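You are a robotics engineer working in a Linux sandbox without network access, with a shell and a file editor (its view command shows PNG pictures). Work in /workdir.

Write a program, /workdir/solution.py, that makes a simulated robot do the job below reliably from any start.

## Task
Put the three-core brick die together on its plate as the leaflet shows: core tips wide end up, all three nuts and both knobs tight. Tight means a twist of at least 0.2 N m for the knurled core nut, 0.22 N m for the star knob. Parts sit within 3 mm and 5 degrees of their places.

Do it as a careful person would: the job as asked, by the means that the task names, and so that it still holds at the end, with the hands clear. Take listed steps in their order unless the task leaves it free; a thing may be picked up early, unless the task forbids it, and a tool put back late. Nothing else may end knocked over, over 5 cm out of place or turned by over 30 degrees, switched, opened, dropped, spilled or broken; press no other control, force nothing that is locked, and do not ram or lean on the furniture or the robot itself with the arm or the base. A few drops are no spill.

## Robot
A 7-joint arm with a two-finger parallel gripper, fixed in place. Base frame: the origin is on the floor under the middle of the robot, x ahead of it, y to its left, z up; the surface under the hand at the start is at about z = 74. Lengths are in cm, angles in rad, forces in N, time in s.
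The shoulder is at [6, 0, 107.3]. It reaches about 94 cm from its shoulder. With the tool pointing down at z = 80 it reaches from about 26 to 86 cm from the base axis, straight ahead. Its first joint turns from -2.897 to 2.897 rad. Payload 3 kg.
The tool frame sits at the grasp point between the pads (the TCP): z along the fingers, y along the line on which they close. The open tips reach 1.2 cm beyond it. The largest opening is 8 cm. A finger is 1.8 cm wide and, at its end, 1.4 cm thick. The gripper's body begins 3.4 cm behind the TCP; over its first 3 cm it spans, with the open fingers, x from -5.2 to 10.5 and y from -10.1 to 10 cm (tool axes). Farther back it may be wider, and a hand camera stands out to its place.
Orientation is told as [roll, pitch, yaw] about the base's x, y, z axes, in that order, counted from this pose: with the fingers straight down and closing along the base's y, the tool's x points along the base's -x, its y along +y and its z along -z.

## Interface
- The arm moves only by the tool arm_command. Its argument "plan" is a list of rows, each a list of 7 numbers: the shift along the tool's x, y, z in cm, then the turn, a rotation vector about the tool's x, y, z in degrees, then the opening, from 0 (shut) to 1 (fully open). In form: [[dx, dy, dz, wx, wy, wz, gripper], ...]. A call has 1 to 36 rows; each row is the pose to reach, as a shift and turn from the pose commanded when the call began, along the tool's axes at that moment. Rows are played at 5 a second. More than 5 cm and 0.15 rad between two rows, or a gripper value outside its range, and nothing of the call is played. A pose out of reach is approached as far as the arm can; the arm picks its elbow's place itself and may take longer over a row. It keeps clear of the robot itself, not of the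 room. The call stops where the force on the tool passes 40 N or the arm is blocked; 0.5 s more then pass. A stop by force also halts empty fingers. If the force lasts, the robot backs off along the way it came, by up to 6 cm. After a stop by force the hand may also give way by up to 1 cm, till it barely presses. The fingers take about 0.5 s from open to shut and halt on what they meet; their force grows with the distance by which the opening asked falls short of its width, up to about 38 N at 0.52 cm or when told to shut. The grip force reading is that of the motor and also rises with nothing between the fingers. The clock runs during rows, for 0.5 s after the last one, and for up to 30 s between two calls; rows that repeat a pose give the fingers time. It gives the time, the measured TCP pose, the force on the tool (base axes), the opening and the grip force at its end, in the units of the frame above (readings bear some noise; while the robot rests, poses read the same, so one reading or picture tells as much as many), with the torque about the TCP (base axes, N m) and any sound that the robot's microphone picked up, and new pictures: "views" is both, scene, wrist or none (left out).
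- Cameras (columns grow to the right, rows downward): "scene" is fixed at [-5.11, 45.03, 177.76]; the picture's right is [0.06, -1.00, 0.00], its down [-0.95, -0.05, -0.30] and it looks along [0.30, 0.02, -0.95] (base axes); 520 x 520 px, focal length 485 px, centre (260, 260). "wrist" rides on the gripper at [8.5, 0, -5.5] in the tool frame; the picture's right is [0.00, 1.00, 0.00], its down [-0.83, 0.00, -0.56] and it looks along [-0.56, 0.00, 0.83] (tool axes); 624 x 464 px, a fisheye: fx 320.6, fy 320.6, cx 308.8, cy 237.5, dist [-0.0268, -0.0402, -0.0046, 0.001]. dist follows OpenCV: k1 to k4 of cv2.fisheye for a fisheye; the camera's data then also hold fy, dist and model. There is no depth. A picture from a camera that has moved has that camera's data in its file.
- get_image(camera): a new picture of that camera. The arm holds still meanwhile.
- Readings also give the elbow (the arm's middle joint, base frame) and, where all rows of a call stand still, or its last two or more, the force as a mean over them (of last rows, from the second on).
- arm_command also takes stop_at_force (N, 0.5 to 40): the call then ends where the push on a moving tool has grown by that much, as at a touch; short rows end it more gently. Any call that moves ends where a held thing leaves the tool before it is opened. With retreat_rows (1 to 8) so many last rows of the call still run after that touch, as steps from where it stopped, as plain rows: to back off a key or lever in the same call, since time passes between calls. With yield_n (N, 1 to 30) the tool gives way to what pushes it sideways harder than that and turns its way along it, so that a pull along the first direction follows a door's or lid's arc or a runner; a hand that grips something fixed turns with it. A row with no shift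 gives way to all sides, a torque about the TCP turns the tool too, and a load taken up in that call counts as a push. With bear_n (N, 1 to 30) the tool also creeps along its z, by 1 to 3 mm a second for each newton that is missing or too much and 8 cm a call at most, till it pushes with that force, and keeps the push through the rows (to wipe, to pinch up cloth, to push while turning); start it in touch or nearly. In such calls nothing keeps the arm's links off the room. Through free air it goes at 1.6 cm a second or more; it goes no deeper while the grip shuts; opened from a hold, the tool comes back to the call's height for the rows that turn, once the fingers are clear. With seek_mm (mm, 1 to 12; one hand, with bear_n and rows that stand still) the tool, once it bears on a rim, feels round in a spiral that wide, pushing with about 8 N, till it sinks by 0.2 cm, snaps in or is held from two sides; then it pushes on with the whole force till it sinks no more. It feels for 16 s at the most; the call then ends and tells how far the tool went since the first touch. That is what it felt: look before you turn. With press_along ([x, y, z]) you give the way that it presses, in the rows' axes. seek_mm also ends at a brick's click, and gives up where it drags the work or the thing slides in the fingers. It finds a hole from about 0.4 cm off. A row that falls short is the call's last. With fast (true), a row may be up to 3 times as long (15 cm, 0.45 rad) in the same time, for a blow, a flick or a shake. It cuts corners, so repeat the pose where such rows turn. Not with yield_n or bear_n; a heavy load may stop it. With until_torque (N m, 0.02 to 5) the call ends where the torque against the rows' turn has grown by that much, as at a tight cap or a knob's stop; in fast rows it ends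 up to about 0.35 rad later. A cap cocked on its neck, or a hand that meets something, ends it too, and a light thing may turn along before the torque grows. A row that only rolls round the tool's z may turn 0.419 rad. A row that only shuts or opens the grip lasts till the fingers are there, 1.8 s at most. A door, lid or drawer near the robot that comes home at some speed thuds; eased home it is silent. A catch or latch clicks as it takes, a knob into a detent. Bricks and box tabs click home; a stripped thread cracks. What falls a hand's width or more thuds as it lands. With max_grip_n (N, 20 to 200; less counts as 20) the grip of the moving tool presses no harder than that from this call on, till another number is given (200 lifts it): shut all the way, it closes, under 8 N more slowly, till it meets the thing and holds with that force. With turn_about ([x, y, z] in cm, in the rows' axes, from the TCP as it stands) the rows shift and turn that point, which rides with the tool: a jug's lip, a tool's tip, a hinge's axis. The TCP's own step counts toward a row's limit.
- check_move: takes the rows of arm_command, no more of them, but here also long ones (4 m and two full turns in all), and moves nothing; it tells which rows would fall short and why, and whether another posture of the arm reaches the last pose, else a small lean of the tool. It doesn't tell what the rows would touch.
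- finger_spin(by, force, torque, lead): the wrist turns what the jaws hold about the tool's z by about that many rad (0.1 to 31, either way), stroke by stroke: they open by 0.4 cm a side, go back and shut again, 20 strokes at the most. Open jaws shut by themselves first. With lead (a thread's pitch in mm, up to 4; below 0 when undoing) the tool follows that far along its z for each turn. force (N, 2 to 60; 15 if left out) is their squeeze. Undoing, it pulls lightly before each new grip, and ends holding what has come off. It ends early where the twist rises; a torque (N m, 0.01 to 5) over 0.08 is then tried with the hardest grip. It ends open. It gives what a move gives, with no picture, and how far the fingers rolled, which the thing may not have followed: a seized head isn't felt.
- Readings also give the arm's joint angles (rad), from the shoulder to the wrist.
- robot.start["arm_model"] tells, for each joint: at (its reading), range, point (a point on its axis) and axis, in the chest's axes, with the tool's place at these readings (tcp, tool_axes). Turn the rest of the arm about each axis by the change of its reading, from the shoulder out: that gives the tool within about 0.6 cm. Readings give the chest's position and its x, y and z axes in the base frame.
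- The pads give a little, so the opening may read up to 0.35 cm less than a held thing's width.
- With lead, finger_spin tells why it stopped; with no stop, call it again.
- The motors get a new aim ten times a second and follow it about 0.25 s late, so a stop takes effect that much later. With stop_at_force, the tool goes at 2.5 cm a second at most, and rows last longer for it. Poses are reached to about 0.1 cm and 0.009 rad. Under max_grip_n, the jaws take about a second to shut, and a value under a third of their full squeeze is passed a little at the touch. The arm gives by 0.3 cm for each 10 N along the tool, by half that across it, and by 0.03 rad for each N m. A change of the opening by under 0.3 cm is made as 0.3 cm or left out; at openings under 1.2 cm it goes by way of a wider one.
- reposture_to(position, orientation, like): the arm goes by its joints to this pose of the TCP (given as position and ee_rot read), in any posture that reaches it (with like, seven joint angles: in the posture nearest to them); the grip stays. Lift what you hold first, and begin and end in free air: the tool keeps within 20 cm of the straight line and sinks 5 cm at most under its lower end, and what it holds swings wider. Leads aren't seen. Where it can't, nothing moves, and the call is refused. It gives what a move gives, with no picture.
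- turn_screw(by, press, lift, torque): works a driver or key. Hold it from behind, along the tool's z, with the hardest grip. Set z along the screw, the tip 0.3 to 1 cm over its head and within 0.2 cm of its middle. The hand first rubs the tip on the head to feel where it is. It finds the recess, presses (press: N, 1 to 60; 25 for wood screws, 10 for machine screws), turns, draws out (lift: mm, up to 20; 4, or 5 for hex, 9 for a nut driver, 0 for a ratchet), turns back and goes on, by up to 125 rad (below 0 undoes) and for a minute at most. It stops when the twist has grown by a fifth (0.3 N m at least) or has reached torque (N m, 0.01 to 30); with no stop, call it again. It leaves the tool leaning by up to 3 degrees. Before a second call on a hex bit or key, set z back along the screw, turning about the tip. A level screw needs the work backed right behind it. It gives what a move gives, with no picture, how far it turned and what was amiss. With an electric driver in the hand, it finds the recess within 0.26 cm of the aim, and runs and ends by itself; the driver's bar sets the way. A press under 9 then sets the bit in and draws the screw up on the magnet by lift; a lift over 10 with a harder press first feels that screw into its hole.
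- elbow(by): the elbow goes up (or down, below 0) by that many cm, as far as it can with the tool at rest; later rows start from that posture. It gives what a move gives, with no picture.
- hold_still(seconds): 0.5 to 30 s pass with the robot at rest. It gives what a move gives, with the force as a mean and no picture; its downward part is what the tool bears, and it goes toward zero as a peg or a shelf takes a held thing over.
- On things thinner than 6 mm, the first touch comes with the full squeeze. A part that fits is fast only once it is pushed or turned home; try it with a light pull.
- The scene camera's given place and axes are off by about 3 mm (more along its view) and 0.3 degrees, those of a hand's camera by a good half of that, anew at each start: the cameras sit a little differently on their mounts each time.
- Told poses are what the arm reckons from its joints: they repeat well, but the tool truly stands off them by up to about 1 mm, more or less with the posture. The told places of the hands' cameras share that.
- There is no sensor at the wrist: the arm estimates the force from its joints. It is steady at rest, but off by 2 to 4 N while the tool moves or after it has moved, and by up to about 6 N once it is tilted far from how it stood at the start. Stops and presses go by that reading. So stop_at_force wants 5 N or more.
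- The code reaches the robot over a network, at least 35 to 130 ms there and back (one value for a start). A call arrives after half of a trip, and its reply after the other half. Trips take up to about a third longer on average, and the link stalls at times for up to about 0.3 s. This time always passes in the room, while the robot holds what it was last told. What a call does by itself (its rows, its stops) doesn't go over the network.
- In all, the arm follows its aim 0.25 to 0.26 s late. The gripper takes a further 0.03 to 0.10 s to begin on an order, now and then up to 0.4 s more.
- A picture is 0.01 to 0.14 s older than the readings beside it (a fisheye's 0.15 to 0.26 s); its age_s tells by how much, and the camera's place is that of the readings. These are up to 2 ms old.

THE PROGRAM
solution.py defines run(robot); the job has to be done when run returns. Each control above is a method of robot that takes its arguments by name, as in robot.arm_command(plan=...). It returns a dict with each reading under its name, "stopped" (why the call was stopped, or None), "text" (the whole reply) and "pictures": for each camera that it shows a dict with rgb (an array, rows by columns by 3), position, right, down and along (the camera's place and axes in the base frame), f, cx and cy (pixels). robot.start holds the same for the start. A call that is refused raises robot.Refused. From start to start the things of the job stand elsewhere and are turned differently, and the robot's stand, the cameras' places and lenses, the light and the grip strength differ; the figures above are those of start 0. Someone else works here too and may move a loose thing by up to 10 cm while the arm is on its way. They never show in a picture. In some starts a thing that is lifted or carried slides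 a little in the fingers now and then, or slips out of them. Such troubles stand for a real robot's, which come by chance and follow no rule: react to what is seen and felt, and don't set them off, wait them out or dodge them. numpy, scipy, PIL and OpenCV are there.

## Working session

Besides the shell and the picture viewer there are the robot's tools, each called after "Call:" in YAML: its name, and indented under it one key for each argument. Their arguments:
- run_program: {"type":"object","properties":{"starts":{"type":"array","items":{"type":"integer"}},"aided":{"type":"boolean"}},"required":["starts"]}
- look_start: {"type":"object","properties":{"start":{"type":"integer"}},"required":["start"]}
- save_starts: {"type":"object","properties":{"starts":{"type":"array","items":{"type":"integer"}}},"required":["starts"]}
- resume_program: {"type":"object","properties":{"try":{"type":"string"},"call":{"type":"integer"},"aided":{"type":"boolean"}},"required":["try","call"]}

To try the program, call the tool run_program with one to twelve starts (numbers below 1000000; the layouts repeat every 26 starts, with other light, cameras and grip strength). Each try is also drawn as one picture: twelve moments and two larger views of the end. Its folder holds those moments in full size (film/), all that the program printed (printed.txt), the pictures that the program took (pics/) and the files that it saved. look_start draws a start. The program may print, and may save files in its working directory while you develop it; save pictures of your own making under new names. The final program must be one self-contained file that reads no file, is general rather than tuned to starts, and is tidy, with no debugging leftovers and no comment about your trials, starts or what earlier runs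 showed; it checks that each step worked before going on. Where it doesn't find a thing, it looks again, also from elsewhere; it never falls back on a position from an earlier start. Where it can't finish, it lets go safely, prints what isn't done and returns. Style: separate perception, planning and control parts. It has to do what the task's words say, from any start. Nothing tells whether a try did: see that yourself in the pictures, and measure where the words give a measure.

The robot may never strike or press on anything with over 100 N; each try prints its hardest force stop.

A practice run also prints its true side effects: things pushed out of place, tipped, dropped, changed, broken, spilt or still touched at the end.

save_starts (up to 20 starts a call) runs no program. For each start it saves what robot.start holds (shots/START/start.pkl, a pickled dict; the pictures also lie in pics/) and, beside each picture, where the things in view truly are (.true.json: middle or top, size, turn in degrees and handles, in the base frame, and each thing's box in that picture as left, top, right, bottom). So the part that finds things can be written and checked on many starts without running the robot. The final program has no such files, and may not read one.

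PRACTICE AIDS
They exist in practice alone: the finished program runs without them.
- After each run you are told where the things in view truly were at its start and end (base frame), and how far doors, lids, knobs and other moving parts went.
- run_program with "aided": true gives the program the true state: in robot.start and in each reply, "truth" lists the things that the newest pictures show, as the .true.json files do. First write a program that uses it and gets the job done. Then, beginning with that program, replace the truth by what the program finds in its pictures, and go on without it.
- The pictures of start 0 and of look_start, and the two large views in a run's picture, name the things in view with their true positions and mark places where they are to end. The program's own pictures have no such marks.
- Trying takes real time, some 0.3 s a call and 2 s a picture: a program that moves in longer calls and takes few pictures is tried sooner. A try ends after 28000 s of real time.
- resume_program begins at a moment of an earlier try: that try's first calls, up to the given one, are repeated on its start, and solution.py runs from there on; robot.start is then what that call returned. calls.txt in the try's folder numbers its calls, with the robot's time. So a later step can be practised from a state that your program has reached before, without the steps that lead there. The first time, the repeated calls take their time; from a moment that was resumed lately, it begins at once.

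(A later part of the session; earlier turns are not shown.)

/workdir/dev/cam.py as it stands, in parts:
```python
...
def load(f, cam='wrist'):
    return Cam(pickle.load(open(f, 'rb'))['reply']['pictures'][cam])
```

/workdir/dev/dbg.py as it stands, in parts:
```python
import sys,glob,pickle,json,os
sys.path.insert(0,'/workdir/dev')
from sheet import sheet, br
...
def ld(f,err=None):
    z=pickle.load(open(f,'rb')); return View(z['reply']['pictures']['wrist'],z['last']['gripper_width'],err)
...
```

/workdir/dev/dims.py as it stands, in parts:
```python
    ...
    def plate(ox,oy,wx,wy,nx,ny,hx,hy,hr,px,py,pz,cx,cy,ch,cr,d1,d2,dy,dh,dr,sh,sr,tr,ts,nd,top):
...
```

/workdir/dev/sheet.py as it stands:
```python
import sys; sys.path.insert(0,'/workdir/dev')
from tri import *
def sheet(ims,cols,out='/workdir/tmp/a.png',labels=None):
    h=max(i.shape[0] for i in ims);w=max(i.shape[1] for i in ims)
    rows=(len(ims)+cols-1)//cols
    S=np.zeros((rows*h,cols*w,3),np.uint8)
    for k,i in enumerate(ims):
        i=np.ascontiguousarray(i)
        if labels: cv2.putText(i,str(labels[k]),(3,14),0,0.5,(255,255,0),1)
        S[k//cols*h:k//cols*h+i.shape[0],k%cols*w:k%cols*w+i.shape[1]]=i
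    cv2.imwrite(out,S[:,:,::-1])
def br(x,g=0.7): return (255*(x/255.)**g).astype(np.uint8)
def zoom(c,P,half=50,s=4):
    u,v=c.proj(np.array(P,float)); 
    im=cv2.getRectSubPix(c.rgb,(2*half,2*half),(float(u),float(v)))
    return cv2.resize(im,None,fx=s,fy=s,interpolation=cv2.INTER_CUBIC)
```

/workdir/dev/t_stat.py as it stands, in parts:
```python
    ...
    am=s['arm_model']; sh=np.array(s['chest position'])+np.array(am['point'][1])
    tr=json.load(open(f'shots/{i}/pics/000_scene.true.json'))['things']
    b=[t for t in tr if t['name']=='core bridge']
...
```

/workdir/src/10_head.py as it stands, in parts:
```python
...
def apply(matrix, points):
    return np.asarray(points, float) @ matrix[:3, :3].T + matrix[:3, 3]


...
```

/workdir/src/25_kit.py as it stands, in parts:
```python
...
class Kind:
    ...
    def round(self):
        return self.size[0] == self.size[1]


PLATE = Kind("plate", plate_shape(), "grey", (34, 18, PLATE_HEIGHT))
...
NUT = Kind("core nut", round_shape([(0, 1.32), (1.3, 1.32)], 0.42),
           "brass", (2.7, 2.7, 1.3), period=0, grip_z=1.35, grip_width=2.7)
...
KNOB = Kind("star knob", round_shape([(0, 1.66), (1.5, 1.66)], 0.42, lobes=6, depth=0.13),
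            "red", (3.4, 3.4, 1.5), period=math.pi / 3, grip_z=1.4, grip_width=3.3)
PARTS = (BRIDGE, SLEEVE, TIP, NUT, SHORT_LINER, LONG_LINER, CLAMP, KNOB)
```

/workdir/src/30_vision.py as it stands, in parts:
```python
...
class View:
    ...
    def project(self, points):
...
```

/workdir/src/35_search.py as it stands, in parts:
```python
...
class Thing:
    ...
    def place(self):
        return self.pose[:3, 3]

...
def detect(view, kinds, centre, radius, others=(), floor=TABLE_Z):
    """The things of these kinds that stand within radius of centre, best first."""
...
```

Call:
run_program:
  starts: [1,2,3,4,8,9,11,15,18,19,20,21]
  aided: true

```text
start 1: the program ran to its end; ended at 14 s after 8 calls; force stops 0; side effects: none; picture: runs/007_start1/film.png
truly, at the start (base frame, cm): core bridge middle [22.6, 41.0, 77.1], turned -48.0 degrees; core sleeve middle [30.8, 18.6, 74.9], turned 113.0 degrees; core tip middle [42.1, 24.6, 75.1], turned -76.0 degrees; core sleeve middle [56.3, 28.0, 74.9], turned -169.0 degrees; core tip middle [52.7, 36.9, 75.1], turned 98.0 degrees; core sleeve middle [66.1, 10.1, 74.9], turned -30.0 degrees; core tip middle [61.7, 36.1, 75.1], turned 114.0 degrees; short liner middle [8.9, 78.8, 75.5], turned 20.0 degrees; short liner middle [2.7, 47.1, 75.5], turned -59.0 degrees; short liner middle [37.6, 65.8, 75.5], turned -19.0 degrees; short liner middle [23.0, 72.6, 75.5], turned 103.0 degrees; long liner middle [5.5, 58.7, 75.5], turned -37.0 degrees; clamp bar middle [17.8, 30.0, 74.5], turned -52.0 degrees; long liner middle [12.0, 64.9, 75.5], turned -82.0 degrees; clamp bar middle [23.8, 32.7, 74.5], turned -46.0 degrees; knurled core nut middle [60.7, 16.8, 74.6], turned 116.0 degrees
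truly, at the end (base frame, cm): core bridge middle [22.6, 41.0, 77.1], turned -48.0 degrees; core sleeve middle [30.8, 18.6, 74.9], turned 113.0 degrees; core tip middle [42.1, 24.6, 75.1], turned -76.0 degrees; core sleeve middle [56.3, 28.0, 74.9], turned -169.0 degrees; core tip middle [52.7, 36.9, 75.1], turned 98.0 degrees; core sleeve middle [66.1, 10.1, 74.9], turned -30.0 degrees; core tip middle [61.7, 36.1, 75.1], turned 114.0 degrees; short liner middle [8.9, 78.8, 75.5], turned 20.0 degrees; short liner middle [2.7, 47.1, 75.5], turned -59.0 degrees; short liner middle [37.6, 65.8, 75.5], turned -19.0 degrees; short liner middle [23.0, 72.6, 75.5], turned 103.0 degrees; long liner middle [5.5, 58.7, 75.5], turned -37.0 degrees; clamp bar middle [17.8, 30.0, 74.5], turned -52.0 degrees; long liner middle [12.0, 64.9, 75.5], turned -82.0 degrees; clamp bar middle [23.8, 32.7, 74.5], turned -46.0 degrees; knurled core nut middle [60.7, 16.8, 74.6], turned 116.0 degrees
scene [0.91] wrist [0.37]
wrist [0.74]
[34.591 48.325 73.992 -0.     0.    -0.787]

start 2: the program ran to its end; ended at 15 s after 8 calls; force stops 0; side effects: none; picture: runs/007_start2/film.png
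truly, at the start (base frame, cm): core bridge middle [34.9, 35.7, 77.1], turned -44.0 degrees; core sleeve middle [67.3, 43.4, 74.9], turned -175.0 degrees; core tip middle [59.8, 21.9, 75.1], turned -15.0 degrees; core sleeve middle [55.8, 27.3, 74.9], turned 40.0 degrees; core tip middle [69.2, 24.9, 75.1], turned 85.0 degrees; core sleeve middle [62.0, 50.9, 74.9], turned 10.0 degrees; core tip middle [85.6, 29.2, 75.1], turned -46.0 degrees; short liner middle [26.7, 62.2, 75.5], turned -49.0 degrees; short liner middle [35.2, 70.7, 75.5], turned 140.0 degrees; short liner middle [18.5, 61.8, 75.5], turned -56.0 degrees; short liner middle [24.9, 82.1, 75.5], turned 80.0 degrees; long liner middle [12.5, 49.6, 75.5], turned -29.0 degrees; clamp bar middle [28.9, 27.8, 74.5], turned -47.0 degrees; long liner middle [16.8, 54.4, 75.5], turned -48.0 degrees; clamp bar middle [31.8, 32.5, 74.5], turned -41.0 degrees; knurled core nut middle [49.4, 23.5, 74.6], turned 56.0 degrees
truly, at the end (base frame, cm): core bridge middle [34.9, 35.7, 77.1], turned -44.0 degrees; core sleeve middle [67.3, 43.4, 74.9], turned -175.0 degrees; core tip middle [59.8, 21.9, 75.1], turned -15.0 degrees; core sleeve middle [55.8, 27.3, 74.9], turned 40.0 degrees; core tip middle [69.2, 24.9, 75.1], turned 85.0 degrees; core tip middle [85.6, 29.2, 75.1], turned -46.0 degrees; short liner middle [26.7, 62.2, 75.5], turned -49.0 degrees; short liner middle [35.2, 70.7, 75.5], turned 140.0 degrees; short liner middle [18.5, 61.8, 75.5], turned -56.0 degrees; short liner middle [24.9, 82.1, 75.5], turned 80.0 degrees; long liner middle [12.5, 49.6, 75.5], turned -29.0 degrees; clamp bar middle [28.9, 27.8, 74.5], turned -47.0 degrees; long liner middle [16.8, 54.4, 75.5], turned -48.0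 degrees; clamp bar middle [31.8, 32.5, 74.5], turned -41.0 degrees; knurled core nut middle [49.4, 23.5, 74.6], turned 56.0 degrees; knurled core nut middle [62.2, 29.5, 74.6], turned -9.0 degrees
scene [0.89] wrist [0.28]
wrist [0.4]
[44.651 44.426 73.974 -0.    -0.    -0.782]

start 3: the program ran to its end; ended at 14 s after 8 calls; force stops 0; side effects: none; picture: runs/007_start3/film.png
truly, at the start (base frame, cm): core bridge middle [33.4, 45.2, 77.1], turned -47.0 degrees; core sleeve middle [67.6, 52.8, 74.9], turned 3.0 degrees; core tip middle [56.2, 19.1, 75.1], turned 140.0 degrees; core sleeve middle [40.2, 21.3, 74.9], turned 139.0 degrees; core tip middle [57.3, 36.0, 75.1], turned 33.0 degrees; core sleeve middle [63.0, 45.2, 74.9], turned -92.0 degrees; core tip middle [76.8, 50.5, 75.1], turned 153.0 degrees; short liner middle [15.2, 72.4, 75.5], turned -47.0 degrees; short liner middle [20.6, 74.0, 75.5], turned -47.0 degrees; short liner middle [21.0, 80.5, 75.5], turned -49.0 degrees; short liner middle [26.1, 85.5, 75.5], turned 150.0 degrees; long liner middle [9.2, 61.3, 75.5], turned -62.0 degrees; clamp bar middle [9.2, 52.5, 74.5], turned -45.0 degrees; long liner middle [12.0, 69.4, 75.5], turned -44.0 degrees; clamp bar middle [27.2, 44.1, 74.5], turned -40.0 degrees; knurled core nut middle [39.1, 27.9, 74.6], turned 102.0 degrees
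truly, at the end (base frame, cm): core bridge middle [33.4, 45.2, 77.1], turned -47.0 degrees; core sleeve middle [67.6, 52.8, 74.9], turned 3.0 degrees; core tip middle [56.2, 19.1, 75.1], turned 140.0 degrees; core sleeve middle [40.2, 21.3, 74.9], turned 139.0 degrees; core tip middle [57.3, 36.0, 75.1], turned 33.0 degrees; core sleeve middle [63.0, 45.2, 74.9], turned -92.0 degrees; core tip middle [76.8, 50.5, 75.1], turned 153.0 degrees; short liner middle [15.2, 72.4, 75.5], turned -47.0 degrees; short liner middle [20.6, 74.0, 75.5], turned -47.0 degrees; short liner middle [21.0, 80.5, 75.5], turned -49.0 degrees; short liner middle [26.1, 85.5, 75.5], turned 150.0 degrees; long liner middle [9.2, 61.3, 75.5], turned -62.0 degrees; clamp bar middle [9.2, 52.5, 74.5], turned -45.0 degrees; long liner middle [12.0, 69.4, 75.5], turned -44.0 degrees; clamp bar middle [27.2, 44.1, 74.5], turned -40.0 degrees; knurled core nut middle [39.1, 27.9, 74.6], turned 102.0 degrees
scene [0.92] wrist [0.43]
wrist [0.57]
[41.472 55.082 73.962 -0.    -0.    -0.785]

start 4: the program ran to its end; ended at 14 s after 8 calls; force stops 0; side effects: none; picture: runs/007_start4/film.png
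truly, at the start (base frame, cm): core bridge middle [29.1, 36.1, 77.1], turned -48.0 degrees; core sleeve middle [65.3, 34.3, 74.9], turned 8.0 degrees; core tip middle [51.9, 13.9, 75.1], turned -134.0 degrees; core sleeve middle [47.4, 52.3, 74.9], turned -90.0 degrees; core tip middle [57.9, 30.9, 75.1], turned 128.0 degrees; core sleeve middle [79.5, 26.4, 74.9], turned -150.0 degrees; core tip middle [65.7, 28.2, 75.1], turned -41.0 degrees; short liner middle [20.9, 68.8, 75.5], turned 143.0 degrees; short liner middle [17.3, 62.2, 75.5], turned -19.0 degrees; short liner middle [26.5, 70.2, 75.5], turned 137.0 degrees; short liner middle [29.6, 78.6, 75.5], turned -79.0 degrees; long liner middle [-2.0, 60.5, 75.5], turned 133.0 degrees; clamp bar middle [20.8, 29.7, 74.5], turned 131.0 degrees; long liner middle [9.3, 57.3, 75.5], turned -53.0 degrees; clamp bar middle [24.0, 33.8, 74.5], turned -46.0 degrees; knurled core nut middle [41.5, 13.5, 74.6], turned -112.0 degrees
truly, at the end (base frame, cm): core bridge middle [29.1, 36.1, 77.1], turned -48.0 degrees; core sleeve middle [65.3, 34.3, 74.9], turned 8.0 degrees; core tip middle [51.9, 13.9, 75.1], turned -134.0 degrees; core sleeve middle [47.4, 52.3, 74.9], turned -90.0 degrees; core tip middle [57.9, 30.9, 75.1], turned 128.0 degrees; core sleeve middle [79.5, 26.4, 74.9], turned -150.0 degrees; core tip middle [65.7, 28.2, 75.1], turned -41.0 degrees; short liner middle [20.9, 68.8, 75.5], turned 143.0 degrees; short liner middle [17.3, 62.2, 75.5], turned -19.0 degrees; short liner middle [26.5, 70.2, 75.5], turned 137.0 degrees; short liner middle [29.6, 78.6, 75.5], turned -79.0 degrees; long liner middle [-2.0, 60.5, 75.5], turned 133.0 degrees; clamp bar middle [20.8, 29.7, 74.5], turned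 131.0 degrees; long liner middle [9.3, 57.3, 75.5], turned -53.0 degrees; clamp bar middle [24.0, 33.8, 74.5], turned -46.0 degrees; knurled core nut middle [41.5, 13.5, 74.6], turned -112.0 degrees
scene [0.59] wrist [0.82]
wrist [0.36]
[37.831 45.127 73.998  0.     0.    -0.778]

start 8: the program ran to its end; ended at 12 s after 8 calls; force stops 0; side effects: none; picture: runs/007_start8/film.png
truly, at the start (base frame, cm): core bridge middle [41.6, 13.8, 77.1], turned -87.0 degrees; core sleeve middle [45.1, -14.9, 74.9], turned 44.0 degrees; core tip middle [57.7, -17.5, 75.1], turned -76.0 degrees; core sleeve middle [66.5, -1.6, 74.9], turned -178.0 degrees; core tip middle [63.2, -17.2, 75.1], turned -85.0 degrees; core sleeve middle [47.7, -21.7, 74.9], turned 35.0 degrees; core tip middle [70.7, -29.2, 75.1], turned 16.0 degrees; short liner middle [71.4, 38.8, 75.5], turned 65.0 degrees; short liner middle [49.2, 31.8, 75.5], turned 62.0 degrees; short liner middle [57.9, 35.2, 75.5], turned -81.0 degrees; short liner middle [64.6, 31.8, 75.5], turned -86.0 degrees; long liner middle [41.3, 38.8, 75.5], turned 78.0 degrees; clamp bar middle [31.7, -1.4, 74.5], turned 88.0 degrees; long liner middle [34.0, 35.0, 75.5], turned 84.0 degrees; clamp bar middle [35.7, 7.6, 74.5], turned -90.0 degrees; knurled core nut middle [39.7, -16.5, 74.6], turned 13.0 degrees
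truly, at the end (base frame, cm): core bridge middle [41.6, 13.8, 77.1], turned -87.0 degrees; core sleeve middle [45.1, -14.9, 74.9], turned 44.0 degrees; core tip middle [57.7, -17.5, 75.1], turned -76.0 degrees; core sleeve middle [66.5, -1.6, 74.9], turned -178.0 degrees; core tip middle [63.2, -17.2, 75.1], turned -85.0 degrees; core sleeve middle [47.7, -21.7, 74.9], turned 35.0 degrees; core tip middle [70.7, -29.2, 75.1], turned 16.0 degrees; short liner middle [71.4, 38.8, 75.5], turned 65.0 degrees; short liner middle [49.2, 31.8, 75.5], turned 62.0 degrees; short liner middle [57.9, 35.2, 75.5], turned -81.0 degrees; short liner middle [64.6, 31.8, 75.5], turned -86.0 degrees; long liner middle [41.3, 38.8, 75.5], turned 78.0 degrees; clamp bar middle [31.7, -1.4, 74.5], turned 88.0 degrees; long liner middle [34.0, 35.0, 75.5], turned 84.0 degrees; clamp bar middle [35.7, 7.6, 74.5], turned -90.0 degrees; knurled core nut middle [39.7, -16.5, 74.6], turned 13.0 degrees
scene [] wrist [0.81]
wrist [0.34]
[54.021  4.564 73.996  0.     0.    -1.599]

start 9: the program ran to its end; ended at 12 s after 8 calls; force stops 0; side effects: none; picture: runs/007_start9/film.png
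truly, at the start (base frame, cm): core bridge middle [39.7, -25.2, 77.1], turned -137.0 degrees; core sleeve middle [51.7, -49.6, 74.9], turned 177.0 degrees; core tip middle [23.2, -52.6, 75.1], turned 159.0 degrees; core sleeve middle [13.8, -36.2, 74.9], turned 19.0 degrees; core tip middle [32.3, -48.3, 75.1], turned 25.0 degrees; core sleeve middle [27.4, -73.2, 74.9], turned -95.0 degrees; core tip middle [38.7, -73.3, 75.1], turned -49.0 degrees; short liner middle [81.6, -27.0, 75.5], turned 18.0 degrees; short liner middle [70.9, -7.7, 75.5], turned 65.0 degrees; short liner middle [69.5, -18.8, 75.5], turned -138.0 degrees; short liner middle [75.4, -21.9, 75.5], turned -133.0 degrees; long liner middle [49.9, -5.2, 75.5], turned -124.0 degrees; clamp bar middle [25.1, -22.4, 74.5], turned 46.0 degrees; long liner middle [58.7, -4.3, 75.5], turned -140.0 degrees; clamp bar middle [33.6, -23.0, 74.5], turned -136.0 degrees; knurled core nut middle [11.1, -52.1, 74.6], turned 111.0 degrees
truly, at the end (base frame, cm): core bridge middle [39.7, -25.2, 77.1], turned -137.0 degrees; core sleeve middle [51.7, -49.6, 74.9], turned 177.0 degrees; core tip middle [23.2, -52.6, 75.1], turned 159.0 degrees; core sleeve middle [13.8, -36.2, 74.9], turned 19.0 degrees; core tip middle [32.3, -48.3, 75.1], turned 25.0 degrees; core sleeve middle [27.4, -73.2, 74.9], turned -95.0 degrees; core tip middle [38.7, -73.3, 75.1], turned -49.0 degrees; short liner middle [81.6, -27.0, 75.5], turned 18.0 degrees; short liner middle [70.9, -7.7, 75.5], turned 65.0 degrees; short liner middle [69.5, -18.8, 75.5], turned -138.0 degrees; short liner middle [75.4, -21.9, 75.5], turned -133.0 degrees; long liner middle [49.9, -5.2, 75.5], turned -124.0 degrees; clamp bar middle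 [25.1, -22.4, 74.5], turned 46.0 degrees; long liner middle [58.7, -4.3, 75.5], turned -140.0 degrees; clamp bar middle [33.6, -23.0, 74.5], turned -136.0 degrees; knurled core nut middle [11.1, -52.1, 74.6], turned 111.0 degrees
scene [0.29] wrist [0.81]
wrist [0.81]
[ 48.257 -34.245  73.966   0.      0.     -2.355]

start 11: the program ran to its end; ended at 13 s after 8 calls; force stops 0; side effects: none; picture: runs/007_start11/film.png
truly, at the start (base frame, cm): core bridge middle [34.7, -22.6, 77.1], turned -133.0 degrees; core sleeve middle [8.9, -62.0, 74.9], turned 134.0 degrees; core tip middle [21.1, -47.5, 75.1], turned -120.0 degrees; core sleeve middle [14.2, -37.9, 74.9], turned -93.0 degrees; core tip middle [28.7, -57.6, 75.1], turned -142.0 degrees; core sleeve middle [43.9, -53.1, 74.9], turned 147.0 degrees; core tip middle [32.1, -48.0, 75.1], turned -18.0 degrees; short liner middle [61.1, -6.7, 75.5], turned -131.0 degrees; short liner middle [65.3, -12.3, 75.5], turned -139.0 degrees; short liner middle [68.7, -21.6, 75.5], turned -76.0 degrees; short liner middle [81.6, -20.8, 75.5], turned 106.0 degrees; long liner middle [54.8, 4.1, 75.5], turned -135.0 degrees; clamp bar middle [18.7, -23.5, 74.5], turned -141.0 degrees; long liner middle [53.2, -4.3, 75.5], turned -142.0 degrees; clamp bar middle [33.6, -17.8, 74.5], turned -135.0 degrees; knurled core nut middle [24.0, -41.4, 74.6], turned -89.0 degrees
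truly, at the end (base frame, cm): core bridge middle [34.7, -22.6, 77.1], turned -133.0 degrees; core sleeve middle [8.9, -62.0, 74.9], turned 134.0 degrees; core tip middle [21.1, -47.5, 75.1], turned -120.0 degrees; core sleeve middle [14.2, -37.9, 74.9], turned -93.0 degrees; core tip middle [28.7, -57.6, 75.1], turned -142.0 degrees; core sleeve middle [43.9, -53.1, 74.9], turned 147.0 degrees; core tip middle [32.1, -48.0, 75.1], turned -18.0 degrees; short liner middle [61.1, -6.7, 75.5], turned -131.0 degrees; short liner middle [65.3, -12.3, 75.5], turned -139.0 degrees; short liner middle [68.7, -21.6, 75.5], turned -76.0 degrees; short liner middle [81.6, -20.8, 75.5], turned 106.0 degrees; long liner middle [54.8, 4.1, 75.5], turned -135.0 degrees; clamp bar middle [18.7, -23.5, 74.5], turned -141.0 degrees; long liner middle [53.2, -4.3, 75.5], turned -142.0 degrees; clamp bar middle [33.6, -17.8, 74.5], turned -135.0 degrees; knurled core nut middle [24.0, -41.4, 74.6], turned -89.0 degrees
scene [] wrist [0.79]
wrist [0.76]
[ 44.877 -30.777  73.926  -0.      0.     -2.353]

start 15: the program ran to its end; ended at 14 s after 8 calls; force stops 0; side effects: none; picture: runs/007_start15/film.png
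truly, at the start (base frame, cm): core bridge middle [29.5, 36.4, 77.1], turned -44.0 degrees; core sleeve middle [67.3, 26.5, 74.9], turned 1.0 degrees; core tip middle [57.9, 34.3, 75.1], turned -20.0 degrees; core sleeve middle [63.1, 40.5, 74.9], turned 45.0 degrees; core tip middle [62.6, 19.8, 75.1], turned -40.0 degrees; core sleeve middle [52.2, 7.7, 74.9], turned -66.0 degrees; core tip middle [70.3, 21.4, 75.1], turned 63.0 degrees; short liner middle [3.0, 48.2, 75.5], turned -62.0 degrees; short liner middle [19.5, 62.0, 75.5], turned -28.0 degrees; short liner middle [49.3, 52.1, 75.5], turned -59.0 degrees; short liner middle [27.1, 70.0, 75.5], turned -170.0 degrees; long liner middle [4.8, 55.0, 75.5], turned -49.0 degrees; clamp bar middle [19.5, 32.0, 74.5], turned -50.0 degrees; long liner middle [9.9, 55.8, 75.5], turned -45.0 degrees; clamp bar middle [29.7, 30.3, 74.5], turned -46.0 degrees; knurled core nut middle [34.2, 17.9, 74.6], turned -38.0 degrees
truly, at the end (base frame, cm): core bridge middle [29.5, 36.4, 77.1], turned -44.0 degrees; core sleeve middle [67.3, 26.5, 74.9], turned 1.0 degrees; core tip middle [57.9, 34.3, 75.1], turned -20.0 degrees; core sleeve middle [63.1, 40.5, 74.9], turned 45.0 degrees; core tip middle [62.6, 19.8, 75.1], turned -40.0 degrees; core sleeve middle [52.2, 7.7, 74.9], turned -66.0 degrees; core tip middle [70.3, 21.4, 75.1], turned 63.0 degrees; short liner middle [3.0, 48.2, 75.5], turned -62.0 degrees; short liner middle [19.5, 62.0, 75.5], turned -28.0 degrees; short liner middle [49.3, 52.1, 75.5], turned -59.0 degrees; short liner middle [27.1, 70.0, 75.5], turned -170.0 degrees; long liner middle [4.8, 55.0, 75.5], turned -49.0 degrees; clamp bar middle [19.5, 32.0, 74.5], turned -50.0 degrees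; long liner middle [9.9, 55.8, 75.5], turned -45.0 degrees; clamp bar middle [29.7, 30.3, 74.5], turned -46.0 degrees; knurled core nut middle [34.2, 17.9, 74.6], turned -38.0 degrees
scene [0.2] wrist [0.52]
wrist [0.73]
[37.926 44.922 73.952 -0.    -0.    -0.784]

start 18: the program ran to its end; ended at 13 s after 8 calls; force stops 0; side effects: none; picture: runs/007_start18/film.png
truly, at the start (base frame, cm): core bridge middle [45.5, 16.6, 77.1], turned -95.0 degrees; core sleeve middle [81.7, -18.4, 74.9], turned -5.0 degrees; core tip middle [46.8, -14.8, 75.1], turned -65.0 degrees; core sleeve middle [62.8, -33.2, 74.9], turned -116.0 degrees; core tip middle [60.7, -7.5, 75.1], turned -88.0 degrees; core sleeve middle [57.6, -30.8, 74.9], turned 4.0 degrees; core tip middle [55.1, -8.4, 75.1], turned -116.0 degrees; short liner middle [52.2, 40.7, 75.5], turned -92.0 degrees; short liner middle [56.1, 45.8, 75.5], turned -89.0 degrees; short liner middle [59.9, 40.8, 75.5], turned -87.0 degrees; short liner middle [72.4, 41.8, 75.5], turned -13.0 degrees; long liner middle [37.4, 44.6, 75.5], turned -94.0 degrees; clamp bar middle [34.2, 14.8, 74.5], turned -91.0 degrees; long liner middle [44.6, 42.0, 75.5], turned -107.0 degrees; clamp bar middle [41.0, 15.0, 74.5], turned -90.0 degrees; knurled core nut middle [45.5, -8.6, 74.6], turned -28.0 degrees
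truly, at the end (base frame, cm): core bridge middle [45.5, 16.6, 77.1], turned -95.0 degrees; core sleeve middle [81.7, -18.4, 74.9], turned -5.0 degrees; core tip middle [46.8, -14.8, 75.1], turned -65.0 degrees; core sleeve middle [62.8, -33.2, 74.9], turned -116.0 degrees; core tip middle [60.7, -7.5, 75.1], turned -88.0 degrees; core sleeve middle [57.6, -30.8, 74.9], turned 4.0 degrees; core tip middle [55.1, -8.4, 75.1], turned -116.0 degrees; short liner middle [52.2, 40.7, 75.5], turned -92.0 degrees; short liner middle [56.1, 45.8, 75.5], turned -89.0 degrees; short liner middle [59.9, 40.8, 75.5], turned -87.0 degrees; short liner middle [72.4, 41.8, 75.5], turned -13.0 degrees; long liner middle [37.4, 44.6, 75.5], turned -94.0 degrees; clamp bar middle [34.2, 14.8, 74.5], turned -91.0 degrees; long liner middle [44.6, 42.0, 75.5], turned -107.0 degrees; clamp bar middle [41.0, 15.0, 74.5], turned -90.0 degrees; knurled core nut middle [45.5, -8.6, 74.6], turned -28.0 degrees
scene [] wrist [0.51]
wrist [0.77]
[58.635 14.88  74.003  0.     0.    -1.58 ]

start 19: the program ran to its end; ended at 14 s after 8 calls; force stops 0; side effects: none; picture: runs/007_start19/film.png
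truly, at the start (base frame, cm): core bridge middle [38.4, -19.5, 77.1], turned -136.0 degrees; core sleeve middle [18.0, -47.0, 74.9], turned -118.0 degrees; core tip middle [18.1, -39.9, 75.1], turned -32.0 degrees; core sleeve middle [41.5, -67.8, 74.9], turned -96.0 degrees; core tip middle [24.5, -53.1, 75.1], turned -150.0 degrees; core sleeve middle [25.2, -45.4, 74.9], turned -85.0 degrees; core tip middle [32.6, -61.2, 75.1], turned -10.0 degrees; short liner middle [61.2, -6.0, 75.5], turned -144.0 degrees; short liner middle [63.4, -11.1, 75.5], turned -143.0 degrees; short liner middle [75.7, -17.1, 75.5], turned 29.0 degrees; short liner middle [66.8, -28.2, 75.5], turned 48.0 degrees; long liner middle [49.4, 4.7, 75.5], turned -164.0 degrees; clamp bar middle [15.3, -26.8, 74.5], turned 43.0 degrees; long liner middle [59.0, 0.4, 75.5], turned 39.0 degrees; clamp bar middle [32.8, -18.2, 74.5], turned -135.0 degrees; knurled core nut middle [14.5, -35.3, 74.6], turned 175.0 degrees
truly, at the end (base frame, cm): core bridge middle [38.4, -19.5, 77.1], turned -136.0 degrees; core sleeve middle [18.0, -47.0, 74.9], turned -118.0 degrees; core tip middle [18.1, -39.9, 75.1], turned -32.0 degrees; core sleeve middle [41.5, -67.8, 74.9], turned -96.0 degrees; core tip middle [24.5, -53.1, 75.1], turned -150.0 degrees; core sleeve middle [25.2, -45.4, 74.9], turned -85.0 degrees; core tip middle [32.6, -61.2, 75.1], turned -10.0 degrees; short liner middle [61.2, -6.0, 75.5], turned -144.0 degrees; short liner middle [63.4, -11.1, 75.5], turned -143.0 degrees; short liner middle [75.7, -17.1, 75.5], turned 29.0 degrees; short liner middle [66.8, -28.2, 75.5], turned 48.0 degrees; long liner middle [49.4, 4.7, 75.5], turned -164.0 degrees; clamp bar middle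 [15.3, -26.8, 74.5], turned 43.0 degrees; long liner middle [59.0, 0.4, 75.5], turned 39.0 degrees; clamp bar middle [32.8, -18.2, 74.5], turned -135.0 degrees; knurled core nut middle [14.5, -35.3, 74.6], turned 175.0 degrees
scene [0.91] wrist [0.49]
wrist [0.75]
[ 44.829 -30.823  73.961  -0.      0.     -2.356]

start 20: the program ran to its end; ended at 13 s after 8 calls; force stops 0; side effects: none; picture: runs/007_start20/film.png
truly, at the start (base frame, cm): core bridge middle [55.0, 49.0, 77.1], turned -44.0 degrees; core sleeve middle [79.1, 38.8, 74.9], turned -170.0 degrees; core tip middle [47.5, 18.0, 75.1], turned -162.0 degrees; core sleeve middle [42.8, 21.9, 74.9], turned -32.0 degrees; core tip middle [53.6, 15.4, 75.1], turned -115.0 degrees; core sleeve middle [31.1, 33.9, 74.9], turned 140.0 degrees; core tip middle [52.3, 23.8, 75.1], turned -67.0 degrees; short liner middle [10.5, 59.5, 75.5], turned -39.0 degrees; short liner middle [14.0, 62.9, 75.5], turned -46.0 degrees; short liner middle [17.2, 70.2, 75.5], turned -43.0 degrees; short liner middle [21.4, 74.5, 75.5], turned 115.0 degrees; long liner middle [1.9, 54.4, 75.5], turned 131.0 degrees; clamp bar middle [22.1, 29.1, 74.5], turned -45.0 degrees; long liner middle [10.3, 52.9, 75.5], turned -50.0 degrees; clamp bar middle [27.5, 30.2, 74.5], turned -41.0 degrees; knurled core nut middle [71.2, 9.6, 74.6], turned 154.0 degrees
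truly, at the end (base frame, cm): core bridge middle [55.0, 49.0, 77.1], turned -44.0 degrees; core sleeve middle [79.1, 38.8, 74.9], turned -170.0 degrees; core tip middle [47.5, 18.0, 75.1], turned -162.0 degrees; core sleeve middle [42.8, 21.9, 74.9], turned -32.0 degrees; core tip middle [53.6, 15.4, 75.1], turned -115.0 degrees; core sleeve middle [31.1, 33.9, 74.9], turned 140.0 degrees; core tip middle [52.3, 23.8, 75.1], turned -67.0 degrees; short liner middle [10.5, 59.5, 75.5], turned -39.0 degrees; short liner middle [14.0, 62.9, 75.5], turned -46.0 degrees; short liner middle [17.2, 70.2, 75.5], turned -43.0 degrees; short liner middle [21.4, 74.5, 75.5], turned 115.0 degrees; long liner middle [1.9, 54.4, 75.5], turned 131.0 degrees; clamp bar middle [22.1, 29.1, 74.5], turned -45.0 degrees; long liner middle [10.3, 52.9, 75.5], turned -50.0 degrees; clamp bar middle [27.5, 30.2, 74.5], turned -41.0 degrees; knurled core nut middle [71.2, 9.6, 74.6], turned 154.0 degrees
scene [0.89] wrist [0.46]
wrist [0.7]
[38.256 44.816 73.978 -0.    -0.    -0.785]

start 21: the program ran to its end; ended at 13 s after 8 calls; force stops 0; side effects: none; picture: runs/007_start21/film.png
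truly, at the start (base frame, cm): core bridge middle [25.7, 39.3, 77.1], turned -44.0 degrees; core sleeve middle [39.0, 26.8, 74.9], turned -142.0 degrees; core tip middle [48.1, 12.4, 75.1], turned -23.0 degrees; core sleeve middle [73.0, 25.6, 74.9], turned 23.0 degrees; core tip middle [49.0, 21.2, 75.1], turned -14.0 degrees; core sleeve middle [68.8, 36.6, 74.9], turned -150.0 degrees; core tip middle [56.3, 23.9, 75.1], turned -61.0 degrees; short liner middle [15.4, 61.3, 75.5], turned -28.0 degrees; short liner middle [36.7, 65.8, 75.5], turned -25.0 degrees; short liner middle [28.3, 74.7, 75.5], turned -173.0 degrees; short liner middle [50.6, 51.6, 75.5], turned 117.0 degrees; long liner middle [1.8, 50.7, 75.5], turned -50.0 degrees; clamp bar middle [19.2, 30.2, 74.5], turned -44.0 degrees; long liner middle [6.2, 57.6, 75.5], turned -45.0 degrees; clamp bar middle [21.9, 33.2, 74.5], turned -43.0 degrees; knurled core nut middle [57.3, 30.8, 74.6], turned -62.0 degrees
truly, at the end (base frame, cm): core bridge middle [25.7, 39.3, 77.1], turned -44.0 degrees; core sleeve middle [39.0, 26.8, 74.9], turned -142.0 degrees; core tip middle [48.1, 12.4, 75.1], turned -23.0 degrees; core sleeve middle [73.0, 25.6, 74.9], turned 23.0 degrees; core tip middle [49.0, 21.2, 75.1], turned -14.0 degrees; core sleeve middle [68.8, 36.6, 74.9], turned -150.0 degrees; core tip middle [56.3, 23.9, 75.1], turned -61.0 degrees; short liner middle [15.4, 61.3, 75.5], turned -28.0 degrees; short liner middle [36.7, 65.8, 75.5], turned -25.0 degrees; short liner middle [28.3, 74.7, 75.5], turned -173.0 degrees; short liner middle [50.6, 51.6, 75.5], turned 117.0 degrees; long liner middle [1.8, 50.7, 75.5], turned -50.0 degrees; clamp bar middle [19.2, 30.2, 74.5], turned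 -44.0 degrees; long liner middle [6.2, 57.6, 75.5], turned -45.0 degrees; clamp bar middle [21.9, 33.2, 74.5], turned -43.0 degrees; knurled core nut middle [57.3, 30.8, 74.6], turned -62.0 degrees
scene [0.54] wrist [0.81]
wrist [0.32]
[38.658 44.267 74.003 -0.    -0.    -0.789]
```

```bash
cd /workdir && cat > dev/t_surv.py <<'EOF'
import sys,time; sys.path.insert(0,'/workdir/dev')
from dbg import *
NM={'knurled core nut':'core nut'}
ims=[]
for i in [int(a) for a in sys.argv[1:]] or [1, 2, 3, 4, 8, 9, 11, 15, 18, 19, 20, 21]:
    d=f'runs/007_start{i}'; P=pickle.load(open(d+'/plate.pkl','rb'))
    tr=json.load(open(f'shots/{i}/pics/000_scene.true.json'))['things']
    out=[]; t=time.time()
    for k,x in enumerate((-26,0,26)):
        v=ld(f'{d}/00{k+2}_survey.pkl')
        th=detect(v,PARTS,apply(P,(x,0,0)),28,[(PLATE.shape,P)])
        im=br(v.rgb).copy()
        for x_ in th:
            x_.ok=any(NM.get(t_['name'],t_['name'])==x_.kind.name and np.linalg.norm(x_.place[:2]-t_['centre'][:2])<1.0 for t_ in tr)
            u=v.project(x_.place).astype(int); cv2.putText(im,x_.kind.name.replace('core ','')[:3]+'%.0f'%(100*x_.score),(int(u[0]),int(u[1])),0,0.4,(0,255,0) if x_.ok else (0,0,255),1)
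        out+=th; ims.append(im)
    best=[max([x.score for x in out if x.kind.name==NM.get(t_['name'],t_['name']) and np.linalg.norm(x.place[:2]-t_['centre'][:2])<1.0],default=0) for t_ in tr]
    print(i,'%.1fs'%(time.time()-t),'weak',[(t_['name'],round(b,2)) for t_,b in zip(tr,best) if b<0.55],'extra',[(x.kind.name[-5:],round(x.score,2)) for x in out if not x.ok and (x.kind not in (NUT,KNOB) or x.score<0.5)])
sheet(ims[:6],3)
EOF
python dev/t_surv.py
```

```text
1 5.9s weak [] extra [('leeve', 0.26), ('leeve', 0.23), ('liner', 0.39), ('leeve', 0.28), ('leeve', 0.28), ('e tip', 0.24), ('leeve', 0.23), ('liner', 0.21), ('liner', 0.2), ('p bar', 0.35), ('liner', 0.32), ('leeve', 0.29), ('leeve', 0.28), ('leeve', 0.21)]
2 5.9s weak [('core tip', 0), ('short liner', 0), ('long liner', 0)] extra [('liner', 0.23), ('liner', 0.22), ('e tip', 0.71), ('liner', 0.28), ('ridge', 0.26), ('liner', 0.21), ('e tip', 0.71), ('leeve', 0.29), ('leeve', 0.22), ('e tip', 0.21)]
3 6.2s weak [] extra [('leeve', 0.28), ('leeve', 0.23), ('liner', 0.21), ('leeve', 0.37), ('e nut', 0.31), ('leeve', 0.3), ('leeve', 0.3), ('e tip', 0.27), ('leeve', 0.26), ('liner', 0.25), ('leeve', 0.23), ('liner', 0.21), ('liner', 0.2), ('e nut', 0.49), ('leeve', 0.27)]
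4 6.3s weak [('core sleeve', 0), ('knurled core nut', 0)] extra [('p bar', 0.3), ('leeve', 0.25), ('leeve', 0.21), ('liner', 0.28), ('leeve', 0.28), ('liner', 0.26), ('leeve', 0.24), ('leeve', 0.24), ('liner', 0.23), (' knob', 0.47), ('liner', 0.32), ('liner', 0.32), ('liner', 0.25)]
8 6.1s weak [] extra [('leeve', 0.34), ('leeve', 0.31), ('p bar', 0.22), ('liner', 0.32), ('leeve', 0.32), ('leeve', 0.3), ('leeve', 0.29), ('leeve', 0.28), ('ridge', 0.28), ('liner', 0.24), ('liner', 0.22), ('e tip', 0.2), ('leeve', 0.37), ('liner', 0.33), ('ridge', 0.26), ('liner', 0.24), ('e tip', 0.2)]
9 6.1s weak [('core sleeve', 0)] extra [('liner', 0.24), ('leeve', 0.23), ('leeve', 0.2), ('liner', 0.45), ('liner', 0.28), ('liner', 0.28), ('leeve', 0.28), ('leeve', 0.27), ('ridge', 0.21), ('p bar', 0.35), ('liner', 0.29), ('leeve', 0.29), ('leeve', 0.27), ('leeve', 0.23)]
11 6.5s weak [] extra [('p bar', 0.38), ('leeve', 0.21), ('leeve', 0.35), ('leeve', 0.34), ('leeve', 0.28), ('leeve', 0.22), ('liner', 0.21), ('leeve', 0.21), ('liner', 0.21), ('liner', 0.29), ('p bar', 0.26), ('leeve', 0.26), ('leeve', 0.23)]
15 6.4s weak [] extra [('p bar', 0.26), ('p bar', 0.24), ('leeve', 0.22), ('leeve', 0.2), ('leeve', 0.34), ('leeve', 0.31), ('liner', 0.28), ('leeve', 0.28), ('leeve', 0.22), ('leeve', 0.21), ('e tip', 0.21), ('leeve', 0.21), ('e tip', 0.2), ('leeve', 0.23), ('leeve', 0.2)]
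18 6.2s weak [] extra [('leeve', 0.2), ('leeve', 0.32), ('leeve', 0.29), ('leeve', 0.26), ('liner', 0.25), ('leeve', 0.25), ('leeve', 0.25), ('liner', 0.31), ('leeve', 0.26), ('e tip', 0.22)]
19 6.2s weak [] extra [('p bar', 0.33), ('p bar', 0.33), ('e tip', 0.29), ('leeve', 0.26), ('liner', 0.23), ('leeve', 0.23), ('e tip', 0.22), ('liner', 0.31), ('leeve', 0.3), ('p bar', 0.28), ('liner', 0.23), ('leeve', 0.23)]
20 5.7s weak [('core bridge', 0.5)] extra [('liner', 0.31), ('leeve', 0.3), ('liner', 0.29), ('leeve', 0.29), ('e nut', 0.28), ('liner', 0.27), ('leeve', 0.26), ('liner', 0.22), ('liner', 0.22), ('liner', 0.3), ('liner', 0.3), ('leeve', 0.27), ('e tip', 0.22)]
21 5.6s weak [] extra [('e nut', 0.29), ('leeve', 0.29), ('leeve', 0.27), ('e tip', 0.27), ('leeve', 0.26), ('liner', 0.26), ('leeve', 0.24), ('leeve', 0.24), ('liner', 0.23), ('liner', 0.33), ('liner', 0.3), ('liner', 0.28)]
```

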